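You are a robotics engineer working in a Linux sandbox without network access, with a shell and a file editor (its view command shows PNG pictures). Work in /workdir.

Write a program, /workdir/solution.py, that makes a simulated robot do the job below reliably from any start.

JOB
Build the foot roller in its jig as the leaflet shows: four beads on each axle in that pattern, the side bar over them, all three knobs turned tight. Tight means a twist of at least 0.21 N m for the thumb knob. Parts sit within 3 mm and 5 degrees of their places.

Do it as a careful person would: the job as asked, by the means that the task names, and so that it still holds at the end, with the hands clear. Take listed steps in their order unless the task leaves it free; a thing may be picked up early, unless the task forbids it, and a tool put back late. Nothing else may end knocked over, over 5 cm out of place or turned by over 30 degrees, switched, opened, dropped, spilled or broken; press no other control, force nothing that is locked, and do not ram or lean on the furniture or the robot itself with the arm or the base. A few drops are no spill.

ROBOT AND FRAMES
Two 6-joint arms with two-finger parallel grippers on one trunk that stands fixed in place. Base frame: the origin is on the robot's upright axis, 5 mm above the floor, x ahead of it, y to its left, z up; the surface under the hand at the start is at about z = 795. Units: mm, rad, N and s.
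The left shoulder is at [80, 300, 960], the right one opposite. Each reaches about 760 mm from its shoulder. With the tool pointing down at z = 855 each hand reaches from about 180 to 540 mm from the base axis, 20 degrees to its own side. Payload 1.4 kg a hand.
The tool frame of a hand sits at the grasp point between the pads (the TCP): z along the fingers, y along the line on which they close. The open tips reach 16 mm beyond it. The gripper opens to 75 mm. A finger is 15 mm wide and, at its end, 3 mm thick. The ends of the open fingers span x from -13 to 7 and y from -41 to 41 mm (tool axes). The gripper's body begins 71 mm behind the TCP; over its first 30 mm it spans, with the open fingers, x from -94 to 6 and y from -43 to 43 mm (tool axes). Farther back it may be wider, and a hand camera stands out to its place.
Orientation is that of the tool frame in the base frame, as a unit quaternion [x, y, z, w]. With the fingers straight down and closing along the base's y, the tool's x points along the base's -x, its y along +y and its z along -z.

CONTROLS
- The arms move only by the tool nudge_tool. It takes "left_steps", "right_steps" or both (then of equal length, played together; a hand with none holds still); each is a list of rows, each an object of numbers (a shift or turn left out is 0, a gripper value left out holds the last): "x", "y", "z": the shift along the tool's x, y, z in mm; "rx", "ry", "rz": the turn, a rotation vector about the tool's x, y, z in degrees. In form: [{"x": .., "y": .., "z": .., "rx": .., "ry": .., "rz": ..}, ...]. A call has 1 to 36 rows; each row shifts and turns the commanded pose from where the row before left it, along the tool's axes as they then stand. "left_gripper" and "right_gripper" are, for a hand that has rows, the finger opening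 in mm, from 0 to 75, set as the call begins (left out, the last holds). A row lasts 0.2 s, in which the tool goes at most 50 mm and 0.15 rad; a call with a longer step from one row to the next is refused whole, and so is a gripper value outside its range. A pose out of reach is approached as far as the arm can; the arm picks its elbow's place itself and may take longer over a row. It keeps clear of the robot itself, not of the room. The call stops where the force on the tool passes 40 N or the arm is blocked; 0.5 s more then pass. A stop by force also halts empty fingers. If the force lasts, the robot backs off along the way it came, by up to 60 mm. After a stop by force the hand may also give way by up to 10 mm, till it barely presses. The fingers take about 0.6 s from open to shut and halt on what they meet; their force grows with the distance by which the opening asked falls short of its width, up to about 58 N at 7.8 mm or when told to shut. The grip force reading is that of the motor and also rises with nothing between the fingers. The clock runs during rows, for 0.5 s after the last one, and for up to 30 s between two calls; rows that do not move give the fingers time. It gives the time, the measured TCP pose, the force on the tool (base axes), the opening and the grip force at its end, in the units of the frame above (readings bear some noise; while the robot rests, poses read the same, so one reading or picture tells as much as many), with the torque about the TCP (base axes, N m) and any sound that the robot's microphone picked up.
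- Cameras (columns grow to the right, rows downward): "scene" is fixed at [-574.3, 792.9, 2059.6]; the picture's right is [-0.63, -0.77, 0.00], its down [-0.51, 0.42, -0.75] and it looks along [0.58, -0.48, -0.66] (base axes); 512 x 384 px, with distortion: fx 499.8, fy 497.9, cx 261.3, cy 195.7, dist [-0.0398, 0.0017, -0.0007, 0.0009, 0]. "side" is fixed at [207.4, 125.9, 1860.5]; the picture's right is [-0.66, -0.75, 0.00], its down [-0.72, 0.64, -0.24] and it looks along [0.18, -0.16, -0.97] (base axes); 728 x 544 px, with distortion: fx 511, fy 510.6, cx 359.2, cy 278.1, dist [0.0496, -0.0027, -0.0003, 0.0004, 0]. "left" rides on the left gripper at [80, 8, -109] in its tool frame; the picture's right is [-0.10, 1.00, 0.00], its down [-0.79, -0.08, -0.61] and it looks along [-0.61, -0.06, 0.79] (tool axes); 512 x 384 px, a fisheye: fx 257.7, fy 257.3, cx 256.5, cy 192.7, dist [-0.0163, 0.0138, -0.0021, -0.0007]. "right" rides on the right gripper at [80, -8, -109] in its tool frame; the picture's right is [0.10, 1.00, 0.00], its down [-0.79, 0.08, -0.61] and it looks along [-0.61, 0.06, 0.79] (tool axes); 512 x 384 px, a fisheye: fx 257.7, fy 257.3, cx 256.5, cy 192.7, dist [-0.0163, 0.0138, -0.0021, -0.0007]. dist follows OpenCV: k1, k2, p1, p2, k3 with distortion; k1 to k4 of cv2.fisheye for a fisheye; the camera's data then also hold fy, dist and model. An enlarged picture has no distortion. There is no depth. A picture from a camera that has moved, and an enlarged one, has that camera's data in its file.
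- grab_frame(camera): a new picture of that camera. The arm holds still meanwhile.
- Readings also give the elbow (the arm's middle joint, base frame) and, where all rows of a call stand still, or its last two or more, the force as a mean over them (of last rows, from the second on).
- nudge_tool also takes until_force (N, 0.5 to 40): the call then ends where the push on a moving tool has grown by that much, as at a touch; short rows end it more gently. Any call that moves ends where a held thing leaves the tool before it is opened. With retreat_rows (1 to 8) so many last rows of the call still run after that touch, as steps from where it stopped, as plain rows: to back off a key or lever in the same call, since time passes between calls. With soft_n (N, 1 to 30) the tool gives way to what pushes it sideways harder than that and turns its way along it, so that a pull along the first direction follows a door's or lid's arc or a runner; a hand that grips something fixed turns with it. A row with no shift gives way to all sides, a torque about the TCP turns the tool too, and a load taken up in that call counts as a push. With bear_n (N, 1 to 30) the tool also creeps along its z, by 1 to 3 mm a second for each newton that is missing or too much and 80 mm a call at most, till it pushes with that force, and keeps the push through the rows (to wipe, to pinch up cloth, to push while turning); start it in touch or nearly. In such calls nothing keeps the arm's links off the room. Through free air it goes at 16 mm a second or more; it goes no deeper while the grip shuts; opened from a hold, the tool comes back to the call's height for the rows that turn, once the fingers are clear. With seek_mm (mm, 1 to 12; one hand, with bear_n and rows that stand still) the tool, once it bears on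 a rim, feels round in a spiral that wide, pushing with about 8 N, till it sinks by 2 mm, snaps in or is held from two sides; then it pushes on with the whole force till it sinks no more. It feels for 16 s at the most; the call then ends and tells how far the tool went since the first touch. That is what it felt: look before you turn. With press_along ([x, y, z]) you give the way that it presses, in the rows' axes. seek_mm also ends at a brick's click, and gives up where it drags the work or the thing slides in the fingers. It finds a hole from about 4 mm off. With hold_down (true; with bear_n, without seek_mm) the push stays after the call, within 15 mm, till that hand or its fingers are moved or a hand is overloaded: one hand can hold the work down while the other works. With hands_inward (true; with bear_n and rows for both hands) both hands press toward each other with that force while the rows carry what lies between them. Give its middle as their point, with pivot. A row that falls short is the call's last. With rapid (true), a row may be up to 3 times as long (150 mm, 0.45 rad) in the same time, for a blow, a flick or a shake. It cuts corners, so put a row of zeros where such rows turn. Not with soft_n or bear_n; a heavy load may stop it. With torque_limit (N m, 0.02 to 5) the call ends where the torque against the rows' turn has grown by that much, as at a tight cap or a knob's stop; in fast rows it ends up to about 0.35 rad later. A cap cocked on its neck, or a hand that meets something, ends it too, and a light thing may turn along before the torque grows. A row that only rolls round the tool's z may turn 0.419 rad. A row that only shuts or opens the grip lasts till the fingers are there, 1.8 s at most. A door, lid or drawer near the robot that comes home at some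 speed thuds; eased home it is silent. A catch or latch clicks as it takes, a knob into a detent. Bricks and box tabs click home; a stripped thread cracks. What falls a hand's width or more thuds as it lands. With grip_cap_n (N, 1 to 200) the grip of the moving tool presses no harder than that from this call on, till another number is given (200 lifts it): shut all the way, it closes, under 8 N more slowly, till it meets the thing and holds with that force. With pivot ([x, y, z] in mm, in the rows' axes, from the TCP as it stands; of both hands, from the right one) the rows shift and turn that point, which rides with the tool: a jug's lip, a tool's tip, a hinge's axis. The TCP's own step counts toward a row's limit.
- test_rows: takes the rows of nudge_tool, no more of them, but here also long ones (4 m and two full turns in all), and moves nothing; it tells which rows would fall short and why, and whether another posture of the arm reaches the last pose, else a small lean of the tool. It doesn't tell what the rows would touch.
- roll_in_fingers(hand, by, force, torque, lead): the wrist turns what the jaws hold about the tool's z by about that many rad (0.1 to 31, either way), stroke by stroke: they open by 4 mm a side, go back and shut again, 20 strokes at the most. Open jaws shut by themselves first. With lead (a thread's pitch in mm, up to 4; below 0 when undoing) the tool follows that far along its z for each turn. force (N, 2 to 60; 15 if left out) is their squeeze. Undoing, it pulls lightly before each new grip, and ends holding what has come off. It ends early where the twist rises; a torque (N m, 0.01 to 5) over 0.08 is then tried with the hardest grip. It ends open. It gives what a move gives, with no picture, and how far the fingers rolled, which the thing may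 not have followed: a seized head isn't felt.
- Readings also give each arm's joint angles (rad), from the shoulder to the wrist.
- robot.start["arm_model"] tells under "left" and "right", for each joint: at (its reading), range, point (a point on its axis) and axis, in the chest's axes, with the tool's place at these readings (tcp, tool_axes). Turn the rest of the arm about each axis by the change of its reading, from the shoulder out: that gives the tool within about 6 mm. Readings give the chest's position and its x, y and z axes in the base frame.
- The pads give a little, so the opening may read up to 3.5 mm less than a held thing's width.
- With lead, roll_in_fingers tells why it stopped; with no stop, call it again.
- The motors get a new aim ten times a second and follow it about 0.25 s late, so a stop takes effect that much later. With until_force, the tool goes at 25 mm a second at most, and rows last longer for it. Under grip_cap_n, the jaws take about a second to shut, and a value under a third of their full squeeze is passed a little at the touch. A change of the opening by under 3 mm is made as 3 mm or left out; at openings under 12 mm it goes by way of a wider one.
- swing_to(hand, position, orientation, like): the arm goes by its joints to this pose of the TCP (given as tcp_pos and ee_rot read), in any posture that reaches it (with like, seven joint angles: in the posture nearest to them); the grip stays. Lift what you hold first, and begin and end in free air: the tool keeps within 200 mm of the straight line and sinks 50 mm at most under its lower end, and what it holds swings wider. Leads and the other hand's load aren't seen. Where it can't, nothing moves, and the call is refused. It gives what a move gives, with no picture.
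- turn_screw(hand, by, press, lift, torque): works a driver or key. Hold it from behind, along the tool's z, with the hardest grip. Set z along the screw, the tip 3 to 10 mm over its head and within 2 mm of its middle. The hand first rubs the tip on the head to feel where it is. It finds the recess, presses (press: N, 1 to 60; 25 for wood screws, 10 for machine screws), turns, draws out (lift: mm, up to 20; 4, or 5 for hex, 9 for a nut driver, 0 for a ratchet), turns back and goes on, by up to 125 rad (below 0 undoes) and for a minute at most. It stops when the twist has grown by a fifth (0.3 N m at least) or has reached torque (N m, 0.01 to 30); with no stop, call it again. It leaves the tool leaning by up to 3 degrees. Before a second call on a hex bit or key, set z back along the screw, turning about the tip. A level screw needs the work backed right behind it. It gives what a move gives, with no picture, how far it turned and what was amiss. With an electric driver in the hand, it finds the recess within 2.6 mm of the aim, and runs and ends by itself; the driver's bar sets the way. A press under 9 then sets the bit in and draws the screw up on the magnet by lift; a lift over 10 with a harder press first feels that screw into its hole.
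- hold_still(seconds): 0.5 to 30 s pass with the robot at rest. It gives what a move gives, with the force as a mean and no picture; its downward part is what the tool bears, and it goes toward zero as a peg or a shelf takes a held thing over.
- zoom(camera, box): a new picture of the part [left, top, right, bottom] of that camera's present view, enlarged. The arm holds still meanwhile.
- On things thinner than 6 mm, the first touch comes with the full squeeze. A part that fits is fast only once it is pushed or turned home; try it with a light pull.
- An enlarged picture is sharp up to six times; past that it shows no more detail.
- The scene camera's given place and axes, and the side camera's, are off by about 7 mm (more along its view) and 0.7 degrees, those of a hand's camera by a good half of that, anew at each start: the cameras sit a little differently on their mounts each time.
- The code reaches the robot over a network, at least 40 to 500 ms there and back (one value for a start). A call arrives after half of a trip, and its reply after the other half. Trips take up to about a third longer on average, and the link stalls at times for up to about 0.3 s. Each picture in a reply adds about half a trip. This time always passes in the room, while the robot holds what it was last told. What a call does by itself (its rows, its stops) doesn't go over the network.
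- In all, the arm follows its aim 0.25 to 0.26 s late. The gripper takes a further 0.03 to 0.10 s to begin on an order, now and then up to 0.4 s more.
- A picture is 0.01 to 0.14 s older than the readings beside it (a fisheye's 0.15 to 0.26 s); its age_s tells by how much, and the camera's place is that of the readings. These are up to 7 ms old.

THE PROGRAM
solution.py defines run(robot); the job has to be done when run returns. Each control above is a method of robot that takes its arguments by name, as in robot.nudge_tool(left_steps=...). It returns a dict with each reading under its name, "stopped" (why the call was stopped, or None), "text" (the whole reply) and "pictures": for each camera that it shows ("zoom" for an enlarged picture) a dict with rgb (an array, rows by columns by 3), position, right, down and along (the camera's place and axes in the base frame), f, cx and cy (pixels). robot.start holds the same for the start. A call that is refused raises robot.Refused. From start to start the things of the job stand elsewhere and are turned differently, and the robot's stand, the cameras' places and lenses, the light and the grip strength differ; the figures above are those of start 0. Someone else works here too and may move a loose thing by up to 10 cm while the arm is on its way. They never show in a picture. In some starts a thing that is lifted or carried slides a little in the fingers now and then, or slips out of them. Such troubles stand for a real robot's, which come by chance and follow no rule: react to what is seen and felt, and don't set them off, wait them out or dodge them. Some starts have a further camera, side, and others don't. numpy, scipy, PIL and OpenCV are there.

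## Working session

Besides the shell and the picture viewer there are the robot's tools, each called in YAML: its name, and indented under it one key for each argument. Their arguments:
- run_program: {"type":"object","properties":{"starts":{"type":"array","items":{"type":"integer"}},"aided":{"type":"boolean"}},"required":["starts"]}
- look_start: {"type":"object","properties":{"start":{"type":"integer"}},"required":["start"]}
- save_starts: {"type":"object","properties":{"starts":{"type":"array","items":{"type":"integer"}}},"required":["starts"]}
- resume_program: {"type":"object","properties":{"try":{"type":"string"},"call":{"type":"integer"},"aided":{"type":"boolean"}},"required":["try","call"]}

Start 0 reads:
clock: 0.0
left_tcp_pos: [396.9, 296.6, 883.1]
left_ee_rot: [0.008, 1.0, -0.004, 0.0]
left_contact_force: [0.2, -0.3, -0.4]
left_ft_torque: [-0.03, 0.0, -0.03]
left_finger_gap: 75.0
left_grasp_force: 0.1
left_joint angles: [0.007, 0.468, 0.0, 1.634, 1.04, 1.562, -0.009]
left_elbow: [199.1, 298.9, 1196.0]
right_tcp_pos: [396.4, -299.2, 882.7]
right_ee_rot: [-0.01, 1.0, -0.006, -0.001]
right_contact_force: [0.5, 0.9, -0.1]
right_ft_torque: [0.0, 0.01, -0.01]
right_finger_gap: 75.0
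right_grasp_force: 0.0
right_joint angles: [0.009, 0.468, 0.0, 1.635, 1.04, 1.583, -0.009]
right_elbow: [199.2, -299.1, 1195.8]
chest position: [0.2, -0.1, 959.8]
chest axes: [[1.0, 0.0, 0.0], [0.0, 1.0, 0.0], [0.0, 0.0, 1.0]]
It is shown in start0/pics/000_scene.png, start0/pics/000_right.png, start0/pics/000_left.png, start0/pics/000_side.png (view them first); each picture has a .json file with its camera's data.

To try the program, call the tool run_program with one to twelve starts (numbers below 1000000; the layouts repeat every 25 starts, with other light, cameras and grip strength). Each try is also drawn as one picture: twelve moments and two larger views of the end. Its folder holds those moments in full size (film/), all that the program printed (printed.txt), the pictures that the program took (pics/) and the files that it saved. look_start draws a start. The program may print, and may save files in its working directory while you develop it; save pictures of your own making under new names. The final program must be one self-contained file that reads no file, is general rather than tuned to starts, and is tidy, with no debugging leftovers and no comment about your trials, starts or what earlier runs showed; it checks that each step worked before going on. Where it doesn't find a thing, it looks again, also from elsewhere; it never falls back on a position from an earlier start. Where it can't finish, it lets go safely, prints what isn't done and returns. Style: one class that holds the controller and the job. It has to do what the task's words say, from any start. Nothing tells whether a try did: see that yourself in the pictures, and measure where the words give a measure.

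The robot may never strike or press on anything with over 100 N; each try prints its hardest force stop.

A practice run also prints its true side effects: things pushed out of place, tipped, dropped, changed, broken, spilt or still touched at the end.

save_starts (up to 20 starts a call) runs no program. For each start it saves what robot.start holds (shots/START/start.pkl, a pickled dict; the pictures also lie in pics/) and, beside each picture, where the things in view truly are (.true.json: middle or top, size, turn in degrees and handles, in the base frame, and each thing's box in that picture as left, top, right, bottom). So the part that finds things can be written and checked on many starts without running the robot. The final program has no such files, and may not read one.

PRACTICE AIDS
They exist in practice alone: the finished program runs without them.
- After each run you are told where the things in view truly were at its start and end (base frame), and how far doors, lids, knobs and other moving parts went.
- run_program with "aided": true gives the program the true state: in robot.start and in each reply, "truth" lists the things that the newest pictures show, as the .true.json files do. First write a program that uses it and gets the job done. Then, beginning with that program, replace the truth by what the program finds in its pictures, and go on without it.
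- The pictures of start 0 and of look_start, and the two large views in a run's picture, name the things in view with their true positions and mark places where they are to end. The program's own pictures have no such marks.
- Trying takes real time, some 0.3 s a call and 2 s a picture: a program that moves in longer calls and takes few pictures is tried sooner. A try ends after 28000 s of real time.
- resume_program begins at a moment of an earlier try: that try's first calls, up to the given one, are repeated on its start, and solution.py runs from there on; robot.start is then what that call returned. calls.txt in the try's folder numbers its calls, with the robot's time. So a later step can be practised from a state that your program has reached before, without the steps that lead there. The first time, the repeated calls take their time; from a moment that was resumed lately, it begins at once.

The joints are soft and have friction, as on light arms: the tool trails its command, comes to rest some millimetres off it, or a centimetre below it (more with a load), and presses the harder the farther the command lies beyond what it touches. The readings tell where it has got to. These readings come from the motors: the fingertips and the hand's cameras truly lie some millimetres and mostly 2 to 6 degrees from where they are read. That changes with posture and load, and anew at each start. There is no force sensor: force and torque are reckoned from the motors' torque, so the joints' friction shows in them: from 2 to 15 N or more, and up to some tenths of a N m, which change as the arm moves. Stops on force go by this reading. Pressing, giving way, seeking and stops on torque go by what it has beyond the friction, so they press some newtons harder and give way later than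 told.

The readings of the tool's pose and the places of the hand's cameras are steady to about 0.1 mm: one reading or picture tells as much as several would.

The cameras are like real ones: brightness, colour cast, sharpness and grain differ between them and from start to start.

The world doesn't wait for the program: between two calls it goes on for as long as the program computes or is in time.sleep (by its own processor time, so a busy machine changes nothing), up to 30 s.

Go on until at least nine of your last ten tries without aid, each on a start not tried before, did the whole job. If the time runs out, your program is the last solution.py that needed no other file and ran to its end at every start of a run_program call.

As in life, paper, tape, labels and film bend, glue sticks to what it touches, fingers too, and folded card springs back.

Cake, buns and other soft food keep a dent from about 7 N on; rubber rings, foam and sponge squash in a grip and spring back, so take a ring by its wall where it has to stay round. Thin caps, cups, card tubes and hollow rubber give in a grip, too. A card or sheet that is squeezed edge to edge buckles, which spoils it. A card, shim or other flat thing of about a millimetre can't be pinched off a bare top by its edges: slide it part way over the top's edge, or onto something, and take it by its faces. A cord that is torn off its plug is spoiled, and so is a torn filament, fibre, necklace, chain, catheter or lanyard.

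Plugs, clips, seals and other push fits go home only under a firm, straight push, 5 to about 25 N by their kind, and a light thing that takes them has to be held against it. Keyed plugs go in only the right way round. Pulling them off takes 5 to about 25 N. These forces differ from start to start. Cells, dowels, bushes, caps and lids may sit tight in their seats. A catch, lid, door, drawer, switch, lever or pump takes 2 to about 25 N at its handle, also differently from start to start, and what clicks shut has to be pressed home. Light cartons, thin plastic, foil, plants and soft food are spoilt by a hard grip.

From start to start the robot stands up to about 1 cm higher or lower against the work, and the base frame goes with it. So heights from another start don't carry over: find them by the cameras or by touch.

```bash
cd /workdir; ls -laR . | head -60; for f in start0/pics/*.json; do echo $f; cat $f; echo; done
```

```text
.:
total 16
drwxr-xr-x  4 agent agent 4096 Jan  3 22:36 .
drwxr-xr-x 22 root  root  4096 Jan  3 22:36 ..
drwxr-xr-x  2 agent agent 4096 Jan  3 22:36 pics
drwxr-xr-x  3 agent agent 4096 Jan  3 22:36 start0

./pics:
total 8
drwxr-xr-x 2 agent agent 4096 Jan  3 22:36 .
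drwxr-xr-x 4 agent agent 4096 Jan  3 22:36 ..

./start0:
total 12
drwxr-xr-x 3 agent agent 4096 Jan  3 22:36 .
drwxr-xr-x 4 agent agent 4096 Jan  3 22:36 ..
drwxr-xr-x 2 agent agent 4096 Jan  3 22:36 pics

./start0/pics:
total 1572
drwxr-xr-x 2 agent agent   4096 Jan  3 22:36 .
drwxr-xr-x 3 agent agent   4096 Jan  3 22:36 ..
-rw-r--r-- 1 agent agent    273 Jan  1  1970 000_left.json
-rw-r--r-- 1 agent agent 296121 Jan  1  1970 000_left.png
-rw-r--r-- 1 agent agent    275 Jan  1  1970 000_right.json
-rw-r--r-- 1 agent agent 294830 Jan  1  1970 000_right.png
-rw-r--r-- 1 agent agent    277 Jan  1  1970 000_scene.json
-rw-r--r-- 1 agent agent 325336 Jan  1  1970 000_scene.png
-rw-r--r-- 1 agent agent    275 Jan  1  1970 000_side.json
-rw-r--r-- 1 agent agent 662099 Jan  1  1970 000_side.png
start0/pics/000_left.json
{"position": [317.2, 306.1, 993.1], "right": [0.1135, 0.9935, -0.0077], "down": [0.786, -0.085, 0.6124], "along": [0.6078, -0.0755, -0.7905], "f": 257.7, "cx": 256.5, "cy": 192.7, "fy": 257.3, "dist": [-0.0163, 0.0138, -0.0021, -0.0007], "model": "fisheye", "age_s": 0.176}
start0/pics/000_right.json
{"position": [316.4, -306.5, 991.0], "right": [-0.1163, 0.9932, -0.0104], "down": [0.7874, 0.0985, 0.6085], "along": [0.6054, 0.0626, -0.7935], "f": 257.7, "cx": 256.5, "cy": 192.7, "fy": 257.3, "dist": [-0.0163, 0.0138, -0.0021, -0.0007], "model": "fisheye", "age_s": 0.257}
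start0/pics/000_scene.json
{"position": [-574.3, 792.9, 2059.6], "right": [-0.6336, -0.7736, 0.0], "down": [-0.5103, 0.4179, -0.7516], "along": [0.5815, -0.4763, -0.6596], "f": 499.8, "cx": 261.3, "cy": 195.7, "fy": 497.9, "dist": [-0.0398, 0.0017, -0.0007, 0.0009, 0], "model": "radial", "age_s": 0.031}
start0/pics/000_side.json
{"position": [207.4, 125.9, 1860.5], "right": [-0.6647, -0.7471, 0.0], "down": [-0.7245, 0.6446, -0.244], "along": [0.1823, -0.1622, -0.9698], "f": 511.0, "cx": 359.2, "cy": 278.1, "fy": 510.6, "dist": [0.0496, -0.0027, -0.0003, 0.0004, 0], "model": "radial", "age_s": 0.032}
```

View /workdir/start0/pics/000_scene.png

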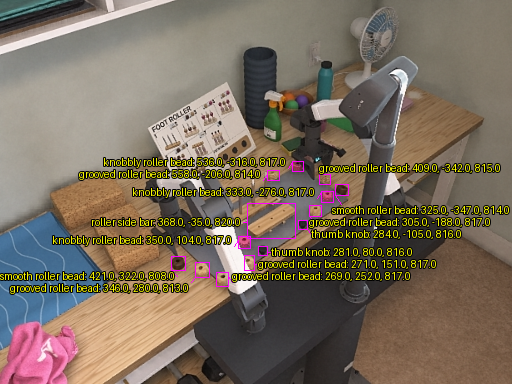

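View /workdir/start0/pics/000_right.png

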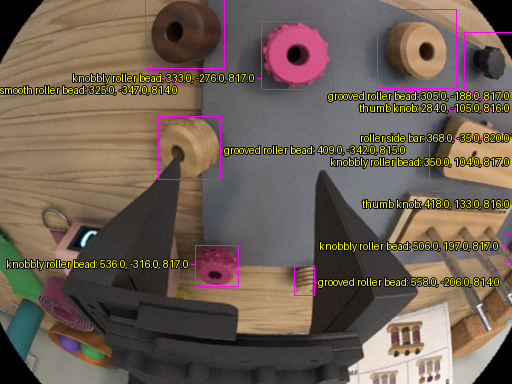

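View /workdir/start0/pics/000_left.png

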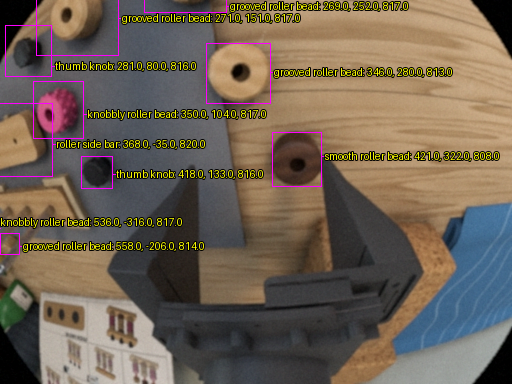

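View /workdir/start0/pics/000_side.png

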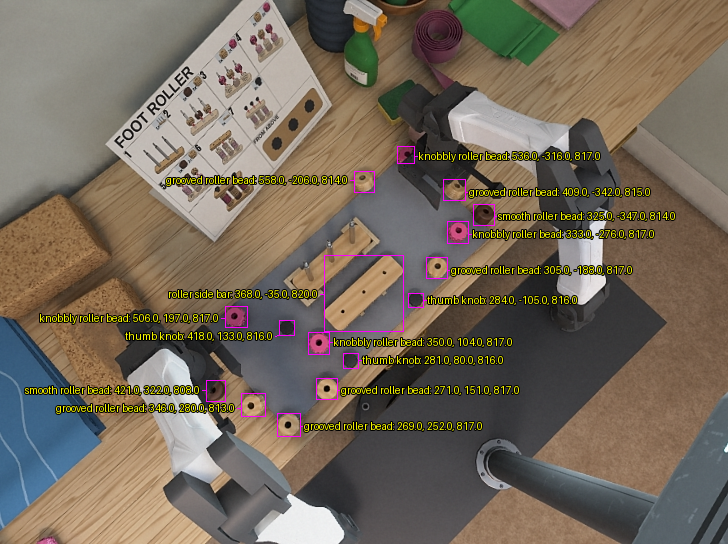

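save_starts:
  starts: [0,1,2,3,4,5,6,7,8,9,10,11,12,13,14,15,16,17,18,19]

```text
shots/0: start.pkl, pics/000_scene.true.json, pics/000_right.true.json, pics/000_left.true.json, pics/000_side.true.json
shots/1: start.pkl, pics/000_scene.true.json, pics/000_right.true.json, pics/000_left.true.json, pics/000_side.true.json
shots/2: start.pkl, pics/000_scene.true.json, pics/000_right.true.json, pics/000_left.true.json, pics/000_side.true.json
shots/3: start.pkl, pics/000_scene.true.json, pics/000_right.true.json, pics/000_left.true.json, pics/000_side.true.json
shots/4: start.pkl, pics/000_scene.true.json, pics/000_right.true.json, pics/000_left.true.json, pics/000_side.true.json
shots/5: start.pkl, pics/000_scene.true.json, pics/000_right.true.json, pics/000_left.true.json, pics/000_side.true.json
shots/6: start.pkl, pics/000_scene.true.json, pics/000_right.true.json, pics/000_left.true.json, pics/000_side.true.json
shots/7: start.pkl, pics/000_scene.true.json, pics/000_right.true.json, pics/000_left.true.json, pics/000_side.true.json
shots/8: start.pkl, pics/000_scene.true.json, pics/000_right.true.json, pics/000_left.true.json, pics/000_side.true.json
shots/9: start.pkl, pics/000_scene.true.json, pics/000_right.true.json, pics/000_left.true.json, pics/000_side.true.json
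shots/10: start.pkl, pics/000_scene.true.json, pics/000_right.true.json, pics/000_left.true.json, pics/000_side.true.json
shots/11: start.pkl, pics/000_scene.true.json, pics/000_right.true.json, pics/000_left.true.json, pics/000_side.true.json
shots/12: start.pkl, pics/000_scene.true.json, pics/000_right.true.json, pics/000_left.true.json, pics/000_side.true.json
shots/13: start.pkl, pics/000_scene.true.json, pics/000_right.true.json, pics/000_left.true.json, pics/000_side.true.json
shots/14: start.pkl, pics/000_scene.true.json, pics/000_right.true.json, pics/000_left.true.json, pics/000_side.true.json
shots/15: start.pkl, pics/000_scene.true.json, pics/000_right.true.json, pics/000_left.true.json, pics/000_side.true.json
shots/16: start.pkl, pics/000_scene.true.json, pics/000_right.true.json, pics/000_left.true.json, pics/000_side.true.json
shots/17: start.pkl, pics/000_scene.true.json, pics/000_right.true.json, pics/000_left.true.json, pics/000_side.true.json
shots/18: start.pkl, pics/000_scene.true.json, pics/000_right.true.json, pics/000_left.true.json, pics/000_side.true.json
shots/19: start.pkl, pics/000_scene.true.json, pics/000_right.true.json, pics/000_left.true.json, pics/000_side.true.json
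```

```bash
cd /workdir; nproc; free -g; python3 -c "import sys,numpy,scipy,cv2,PIL;print(sys.version,numpy.__version__,scipy.__version__,cv2.__version__,PIL.__version__)"; pip list 2>/dev/null | head -80; which gcc g++ cc
```

```text
2
               total        used        free      shared  buff/cache   available
Mem:               3           0           3           0           0           3
Swap:              0           0           0
3.13.15 (main, Aug  5 2026, 12:25:43) [GCC 15.3.0] 2.3.5 1.16.1 4.12.0 12.3.0which: no gcc in (/usr/local/sbin:/usr/local/bin:/usr/sbin:/usr/bin:/sbin:/bin)
which: no g++ in (/usr/local/sbin:/usr/local/bin:/usr/sbin:/usr/bin:/sbin:/bin)
which: no cc in (/usr/local/sbin:/usr/local/bin:/usr/sbin:/usr/bin:/sbin:/bin)
```

```bash
cd /workdir; ls -la shots/0 shots/0/pics; cat shots/0/pics/000_side.true.json; echo; python3 -c "
import pickle
d=pickle.load(open('shots/0/start.pkl','rb'))
for k,v in d.items():
    if k=='pictures':
        for c,p in v.items():
            print(c,{kk:(vv if kk!='rgb' else vv.shape) for kk,vv in p.items()})
    else: print(k,repr(v))
"
```

```text
shots/0:
total 2908
drwxr-xr-x  3 agent agent    4096 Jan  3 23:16 .
drwxr-xr-x 22 agent agent    4096 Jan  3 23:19 ..
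drwxr-xr-x  2 agent agent    4096 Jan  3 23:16 pics
-rw-r--r--  1 agent agent 2963054 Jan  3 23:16 start.pkl

shots/0/pics:
total 1552
drwxr-xr-x 2 agent agent   4096 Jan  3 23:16 .
drwxr-xr-x 3 agent agent   4096 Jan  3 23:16 ..
-rw-r--r-- 1 agent agent    273 Jan  1  1970 000_left.json
-rw-r--r-- 1 agent agent 291390 Jan  1  1970 000_left.png
-rw-r--r-- 1 agent agent   2665 Jan  1  1970 000_left.true.json
-rw-r--r-- 1 agent agent    275 Jan  1  1970 000_right.json
-rw-r--r-- 1 agent agent 287438 Jan  1  1970 000_right.png
-rw-r--r-- 1 agent agent   2702 Jan  1  1970 000_right.true.json
-rw-r--r-- 1 agent agent    277 Jan  1  1970 000_scene.json
-rw-r--r-- 1 agent agent 314750 Jan  1  1970 000_scene.png
-rw-r--r-- 1 agent agent   2798 Jan  1  1970 000_scene.true.json
-rw-r--r-- 1 agent agent    275 Jan  1  1970 000_side.json
-rw-r--r-- 1 agent agent 643706 Jan  1  1970 000_side.png
-rw-r--r-- 1 agent agent   2856 Jan  1  1970 000_side.true.json
{"time_s": 0.0, "things": [{"name": "grooved roller bead", "centre": [558.0, -206.0, 814.0], "size": [42.0, 42.0, 26.0], "yaw": -113.0, "tilt": 21, "foot_top_z": [792.0, 836.0], "box": [354, 171, 374, 192]}, {"name": "knobbly roller bead", "centre": [506.0, 197.0, 817.0], "size": [42.0, 42.0, 26.0], "yaw": -85.0, "tilt": 0, "foot_top_z": [804.0, 830.0], "box": [225, 306, 247, 327]}, {"name": "knobbly roller bead", "centre": [333.0, -276.0, 817.0], "size": [42.0, 42.0, 26.0], "yaw": -88.0, "tilt": 0, "foot_top_z": [804.0, 830.0], "box": [447, 221, 468, 243]}, {"name": "grooved roller bead", "centre": [271.0, 151.0, 817.0], "size": [42.0, 42.0, 26.0], "yaw": -112.0, "tilt": 0, "foot_top_z": [804.0, 830.0], "box": [316, 378, 337, 399]}, {"name": "smooth roller bead", "centre": [421.0, 322.0, 808.0], "size": [42.0, 42.0, 26.0], "yaw":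 -29.0, "tilt": 0, "foot_top_z": [795.0, 821.0], "box": [206, 380, 225, 401]}, {"name": "grooved roller bead", "centre": [409.0, -342.0, 815.0], "size": [42.0, 42.0, 26.0], "yaw": 134.0, "tilt": 27, "foot_top_z": [790.0, 840.0], "box": [443, 179, 465, 200]}, {"name": "grooved roller bead", "centre": [269.0, 252.0, 817.0], "size": [42.0, 42.0, 26.0], "yaw": -108.0, "tilt": 0, "foot_top_z": [804.0, 830.0], "box": [277, 413, 300, 436]}, {"name": "smooth roller bead", "centre": [325.0, -347.0, 814.0], "size": [42.0, 42.0, 26.0], "yaw": -60.0, "tilt": 21, "foot_top_z": [791.0, 836.0], "box": [473, 204, 494, 225]}, {"name": "grooved roller bead", "centre": [305.0, -188.0, 817.0], "size": [42.0, 42.0, 26.0], "yaw": -21.0, "tilt": 0, "foot_top_z": [804.0, 830.0], "box": [426, 257, 447, 278]}, {"name": "knobbly roller bead", "centre": [536.0, -316.0, 817.0], "size": [42.0, 42.0, 26.0], "yaw": 11.0, "tilt": 0, "foot_top_z": [804.0, 830.0], "box": [397, 146, 414, 163]}, {"name": "knobbly roller bead", "centre": [350.0, 104.0, 817.0], "size": [42.0, 42.0, 26.0], "yaw": 116.0, "tilt": 0, "foot_top_z": [804.0, 830.0], "box": [308, 332, 329, 354]}, {"name": "grooved roller bead", "centre": [346.0, 280.0, 813.0], "size": [42.0, 42.0, 26.0], "yaw": -62.0, "tilt": 17, "foot_top_z": [792.0, 834.0], "box": [241, 393, 265, 416]}, {"name": "roller side bar", "centre": [368.0, -35.0, 820.0], "size": [190.0, 55.0, 16.0], "yaw": -88.0, "tilt": 0, "foot_top_z": [812.0, 828.0], "box": [324, 255, 403, 331]}, {"name": "thumb knob", "centre": [284.0, -105.0, 816.0], "size": [30.0, 30.0, 23.0], "yaw": -1.0, "tilt": 0, "foot_top_z": [804.0, 827.0], "box": [408, 293, 423, 307]}, {"name": "thumb knob", "centre": [418.0, 133.0, 816.0], "size": [30.0, 30.0, 23.0], "yaw": -145.0, "tilt": 0, "foot_top_z": [804.0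, 827.0], "box": [279, 320, 294, 335]}, {"name": "thumb knob", "centre": [281.0, 80.0, 816.0], "size": [30.0, 30.0, 23.0], "yaw": -168.0, "tilt": 0, "foot_top_z": [804.0, 827.0], "box": [343, 353, 358, 368]}]}
stopped None
text 'clock: 0.0\nleft_tcp_pos: [396.9, 296.6, 883.1]\nleft_ee_rot: [0.008, 1.0, -0.004, 0.0]\nleft_contact_force: [0.2, -0.3, -0.4]\nleft_ft_torque: [-0.03, 0.0, -0.03]\nleft_finger_gap: 75.0\nleft_grasp_force: 0.1\nleft_joint angles: [0.007, 0.468, 0.0, 1.634, 1.04, 1.562, -0.009]\nleft_elbow: [199.1, 298.9, 1196.0]\nright_tcp_pos: [396.4, -299.2, 882.7]\nright_ee_rot: [-0.01, 1.0, -0.006, -0.001]\nright_contact_force: [0.5, 0.9, -0.1]\nright_ft_torque: [0.0, 0.01, -0.01]\nright_finger_gap: 75.0\nright_grasp_force: 0.0\nright_joint angles: [0.009, 0.468, 0.0, 1.635, 1.04, 1.583, -0.009]\nright_elbow: [199.2, -299.1, 1195.8]\nchest position: [0.2, -0.1, 959.8]\nchest axes: [[1.0, 0.0, 0.0], [0.0, 1.0, 0.0], [0.0, 0.0, 1.0]]'
clock 0.0
left_tcp_pos [396.9, 296.6, 883.1]
left_ee_rot [0.008, 1.0, -0.004, 0.0]
left_contact_force [0.2, -0.3, -0.4]
left_ft_torque [-0.03, 0.0, -0.03]
left_finger_gap 75.0
left_grasp_force 0.1
left_joint angles [0.007, 0.468, 0.0, 1.634, 1.04, 1.562, -0.009]
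left_elbow [199.1, 298.9, 1196.0]
right_tcp_pos [396.4, -299.2, 882.7]
right_ee_rot [-0.01, 1.0, -0.006, -0.001]
right_contact_force [0.5, 0.9, -0.1]
right_ft_torque [0.0, 0.01, -0.01]
right_finger_gap 75.0
right_grasp_force 0.0
right_joint angles [0.009, 0.468, 0.0, 1.635, 1.04, 1.583, -0.009]
right_elbow [199.2, -299.1, 1195.8]
chest position [0.2, -0.1, 959.8]
chest axes [[1.0, 0.0, 0.0], [0.0, 1.0, 0.0], [0.0, 0.0, 1.0]]
scene {'position': array([-574.3,  792.9, 2059.6]), 'right': array([-0.6336, -0.7736,  0.    ]), 'down': array([-0.5103,  0.4179, -0.7516]), 'along': array([ 0.5815, -0.4763, -0.6596]), 'f': 499.8, 'cx': 261.3, 'cy': 195.7, 'fy': 497.9, 'dist': array([-0.0398,  0.0017, -0.0007,  0.0009,  0.    ]), 'model': 'radial', 'age_s': 0.031, 'rgb': (384, 512, 3)}
right {'position': array([ 316.4, -306.5,  991. ]), 'right': array([-0.1163,  0.9932, -0.0104]), 'down': array([0.7874, 0.0985, 0.6085]), 'along': array([ 0.6054,  0.0626, -0.7935]), 'f': 257.7, 'cx': 256.5, 'cy': 192.7, 'fy': 257.3, 'dist': array([-0.0163,  0.0138, -0.0021, -0.0007]), 'model': 'fisheye', 'age_s': 0.257, 'rgb': (384, 512, 3)}
left {'position': array([317.2, 306.1, 993.1]), 'right': array([ 0.1135,  0.9935, -0.0077]), 'down': array([ 0.786 , -0.085 ,  0.6124]), 'along': array([ 0.6078, -0.0755, -0.7905]), 'f': 257.7, 'cx': 256.5, 'cy': 192.7, 'fy': 257.3, 'dist': array([-0.0163,  0.0138, -0.0021, -0.0007]), 'model': 'fisheye', 'age_s': 0.176, 'rgb': (384, 512, 3)}
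side {'position': array([ 207.4,  125.9, 1860.5]), 'right': array([-0.6647, -0.7471,  0.    ]), 'down': array([-0.7245,  0.6446, -0.244 ]), 'along': array([ 0.1823, -0.1622, -0.9698]), 'f': 511.0, 'cx': 359.2, 'cy': 278.1, 'fy': 510.6, 'dist': array([ 0.0496, -0.0027, -0.0003,  0.0004,  0.    ]), 'model': 'radial', 'age_s': 0.032, 'rgb': (544, 728, 3)}
arm_model {'left': {'at': [0.00681, 0.46792, 0.0, 1.6331, 1.04004, 1.56207, -0.0096], 'range': [[-2.58309, 3.01942], [-1.53589, 2.05949], [0.0, 0.0], [0.03491, 3.05433], [-1.53589, 1.53589], [0.03491, 3.10669], [-2.05949, 2.05949]], 'point': [[60.0, 300.0, -40.9], [80.0, 299.8, 0.0], [80.0, 299.8, 0.0], [199.1, 299.0, 235.6], [440.8, 297.4, 163.5], [480.3, 297.1, 89.5], [440.8, 297.1, 54.2]], 'axis': [[0.0, 0.0, -1.0], [0.0069, 1.0, 0.0], [0.0, 0.0, 0.0], [0.0069, 1.0, 0.0], [0.0069, 1.0, 0.0], [1.0, -0.0069, 0.0005], [-0.0005, 0.0087, 1.0]], 'slides': [False, False, False, False, False, False, False], 'tcp': [396.9, 296.7, -76.9], 'tool_axes': [[-0.9999, 0.0164, -0.0006], [0.0164, 0.9998, -0.0087], [0.0005, -0.0087, -1.0]]}, 'right': {'at': [0.00942, 0.46827, 0.0, 1.63468, 1.04091, 1.58249, -0.00942], 'range': [[-2.58309, 3.01942], [-1.53589, 2.05949], [0.0, 0.0], [0.03491, 3.05433], [-1.53589, 1.53589], [0.03491, 3.10669], [-2.05949, 2.05949]], 'point': [[60.0, -300.0, -40.9], [80.0, -299.8, 0.0], [80.0, -299.8, 0.0], [199.2, -298.7, 235.6], [440.7, -296.4, 162.9], [480.0, -296.1, 88.8], [440.4, -296.8, 53.6]], 'axis': [[0.0, 0.0, 1.0], [-0.0094, 1.0, 0.0], [0.0, 0.0, 0.0], [-0.0094, 1.0, 0.0], [-0.0094, 1.0, 0.0], [-1.0, -0.0094, 0.0025], [-0.0024, -0.0118, -0.9999]], 'slides': [False, False, False, False, False, False, False], 'tcp': [396.1, -299.2, -77.3], 'tool_axes': [[-0.9998, -0.0188, 0.0026], [-0.0188, 0.9998, -0.0117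], [-0.0024, -0.0118, -0.9999]]}}
```

save_starts:
  starts: [20,21,22,23,24,25,26,27,28,29,30,31,32,33,34,35,36,37,38,39]

```text
shots/20: start.pkl, pics/000_scene.true.json, pics/000_right.true.json, pics/000_left.true.json, pics/000_side.true.json
shots/21: start.pkl, pics/000_scene.true.json, pics/000_right.true.json, pics/000_left.true.json, pics/000_side.true.json
shots/22: start.pkl, pics/000_scene.true.json, pics/000_right.true.json, pics/000_left.true.json, pics/000_side.true.json
shots/23: start.pkl, pics/000_scene.true.json, pics/000_right.true.json, pics/000_left.true.json, pics/000_side.true.json
shots/24: start.pkl, pics/000_scene.true.json, pics/000_right.true.json, pics/000_left.true.json, pics/000_side.true.json
shots/25: start.pkl, pics/000_scene.true.json, pics/000_right.true.json, pics/000_left.true.json, pics/000_side.true.json
shots/26: start.pkl, pics/000_scene.true.json, pics/000_right.true.json, pics/000_left.true.json, pics/000_side.true.json
shots/27: start.pkl, pics/000_scene.true.json, pics/000_right.true.json, pics/000_left.true.json, pics/000_side.true.json
shots/28: start.pkl, pics/000_scene.true.json, pics/000_right.true.json, pics/000_left.true.json, pics/000_side.true.json
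shots/29: start.pkl, pics/000_scene.true.json, pics/000_right.true.json, pics/000_left.true.json, pics/000_side.true.json
shots/30: start.pkl, pics/000_scene.true.json, pics/000_right.true.json, pics/000_left.true.json, pics/000_side.true.json
shots/31: start.pkl, pics/000_scene.true.json, pics/000_right.true.json, pics/000_left.true.json, pics/000_side.true.json
shots/32: start.pkl, pics/000_scene.true.json, pics/000_right.true.json, pics/000_left.true.json, pics/000_side.true.json
shots/33: start.pkl, pics/000_scene.true.json, pics/000_right.true.json, pics/000_left.true.json, pics/000_side.true.json
shots/34: start.pkl, pics/000_scene.true.json, pics/000_right.true.json, pics/000_left.true.json, pics/000_side.true.json
shots/35: start.pkl, pics/000_scene.true.json, pics/000_right.true.json, pics/000_left.true.json, pics/000_side.true.json
shots/36: start.pkl, pics/000_scene.true.json, pics/000_right.true.json, pics/000_left.true.json, pics/000_side.true.json
shots/37: start.pkl, pics/000_scene.true.json, pics/000_right.true.json, pics/000_left.true.json, pics/000_side.true.json
shots/38: start.pkl, pics/000_scene.true.json, pics/000_right.true.json, pics/000_left.true.json, pics/000_side.true.json
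shots/39: start.pkl, pics/000_scene.true.json, pics/000_right.true.json, pics/000_left.true.json, pics/000_side.true.json
```

look_start:
  start: 1

```text
clock: 0.0
left_tcp_pos: [396.1, 301.7, 887.4]
left_ee_rot: [0.0, 1.0, -0.004, -0.001]
left_contact_force: [-0.3, -0.6, 1.1]
left_ft_torque: [-0.01, 0.03, -0.04]
left_finger_gap: 74.9
left_grasp_force: 0.0
left_joint angles: [-0.009, 0.463, 0.0, 1.623, 1.058, 1.562, -0.009]
left_elbow: [197.8, 301.1, 1196.2]
right_tcp_pos: [399.0, -304.2, 888.2]
right_ee_rot: [-0.001, 1.0, -0.005, 0.003]
right_contact_force: [-0.4, -1.0, -1.0]
right_ft_torque: [0.02, 0.02, 0.02]
right_finger_gap: 74.9
right_grasp_force: 0.0
right_joint angles: [-0.007, 0.466, 0.0, 1.614, 1.056, 1.581, -0.009]
right_elbow: [198.9, -301.0, 1196.0]
chest position: [-0.0, 0.1, 960.0]
chest axes: [[1.0, 0.0, 0.0], [0.0, 1.0, 0.0], [0.0, 0.0, 1.0]]
pictures: runs/003_start1/pics/000_scene.png, runs/003_start1/pics/000_right.png, runs/003_start1/pics/000_left.png, runs/003_start1/pics/000_side.png
```

```bash
cd /workdir; mkdir -p dev v; cat > dev/mont.py <<'EOF'
import sys, cv2, numpy as np
def mont(ims, cols, scale=1.0, labels=None):
    ims=[cv2.resize(i,None,fx=scale,fy=scale,interpolation=cv2.INTER_CUBIC if scale>1 else cv2.INTER_AREA) if scale!=1 else i.copy() for i in ims]
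    h=max(i.shape[0] for i in ims); w=max(i.shape[1] for i in ims)
    rows=(len(ims)+cols-1)//cols
    out=np.zeros((rows*h,cols*w,3),np.uint8)
    for k,i in enumerate(ims):
        if labels: cv2.putText(i,str(labels[k]),(3,14),0,0.5,(0,255,255),1)
        out[(k//cols)*h:(k//cols)*h+i.shape[0],(k%cols)*w:(k%cols)*w+i.shape[1]]=i
    return out
if __name__=='__main__':
    o,cols,scale=sys.argv[1],int(sys.argv[2]),float(sys.argv[3])
    fs=sys.argv[4:]
    cv2.imwrite(o,mont([cv2.imread(f) for f in fs],cols,scale,['/'.join(f.split('/')[-3:]) for f in fs]))
EOF
python3 dev/mont.py v/a.png 3 0.9 shots/{1,2,3,4,5,6,7,8,9}/pics/000_side.png; python3 dev/mont.py v/b.png 3 1.2 shots/{1,2,3,4,5,6,7,8,9}/pics/000_scene.png
```

```text
(no output)
```

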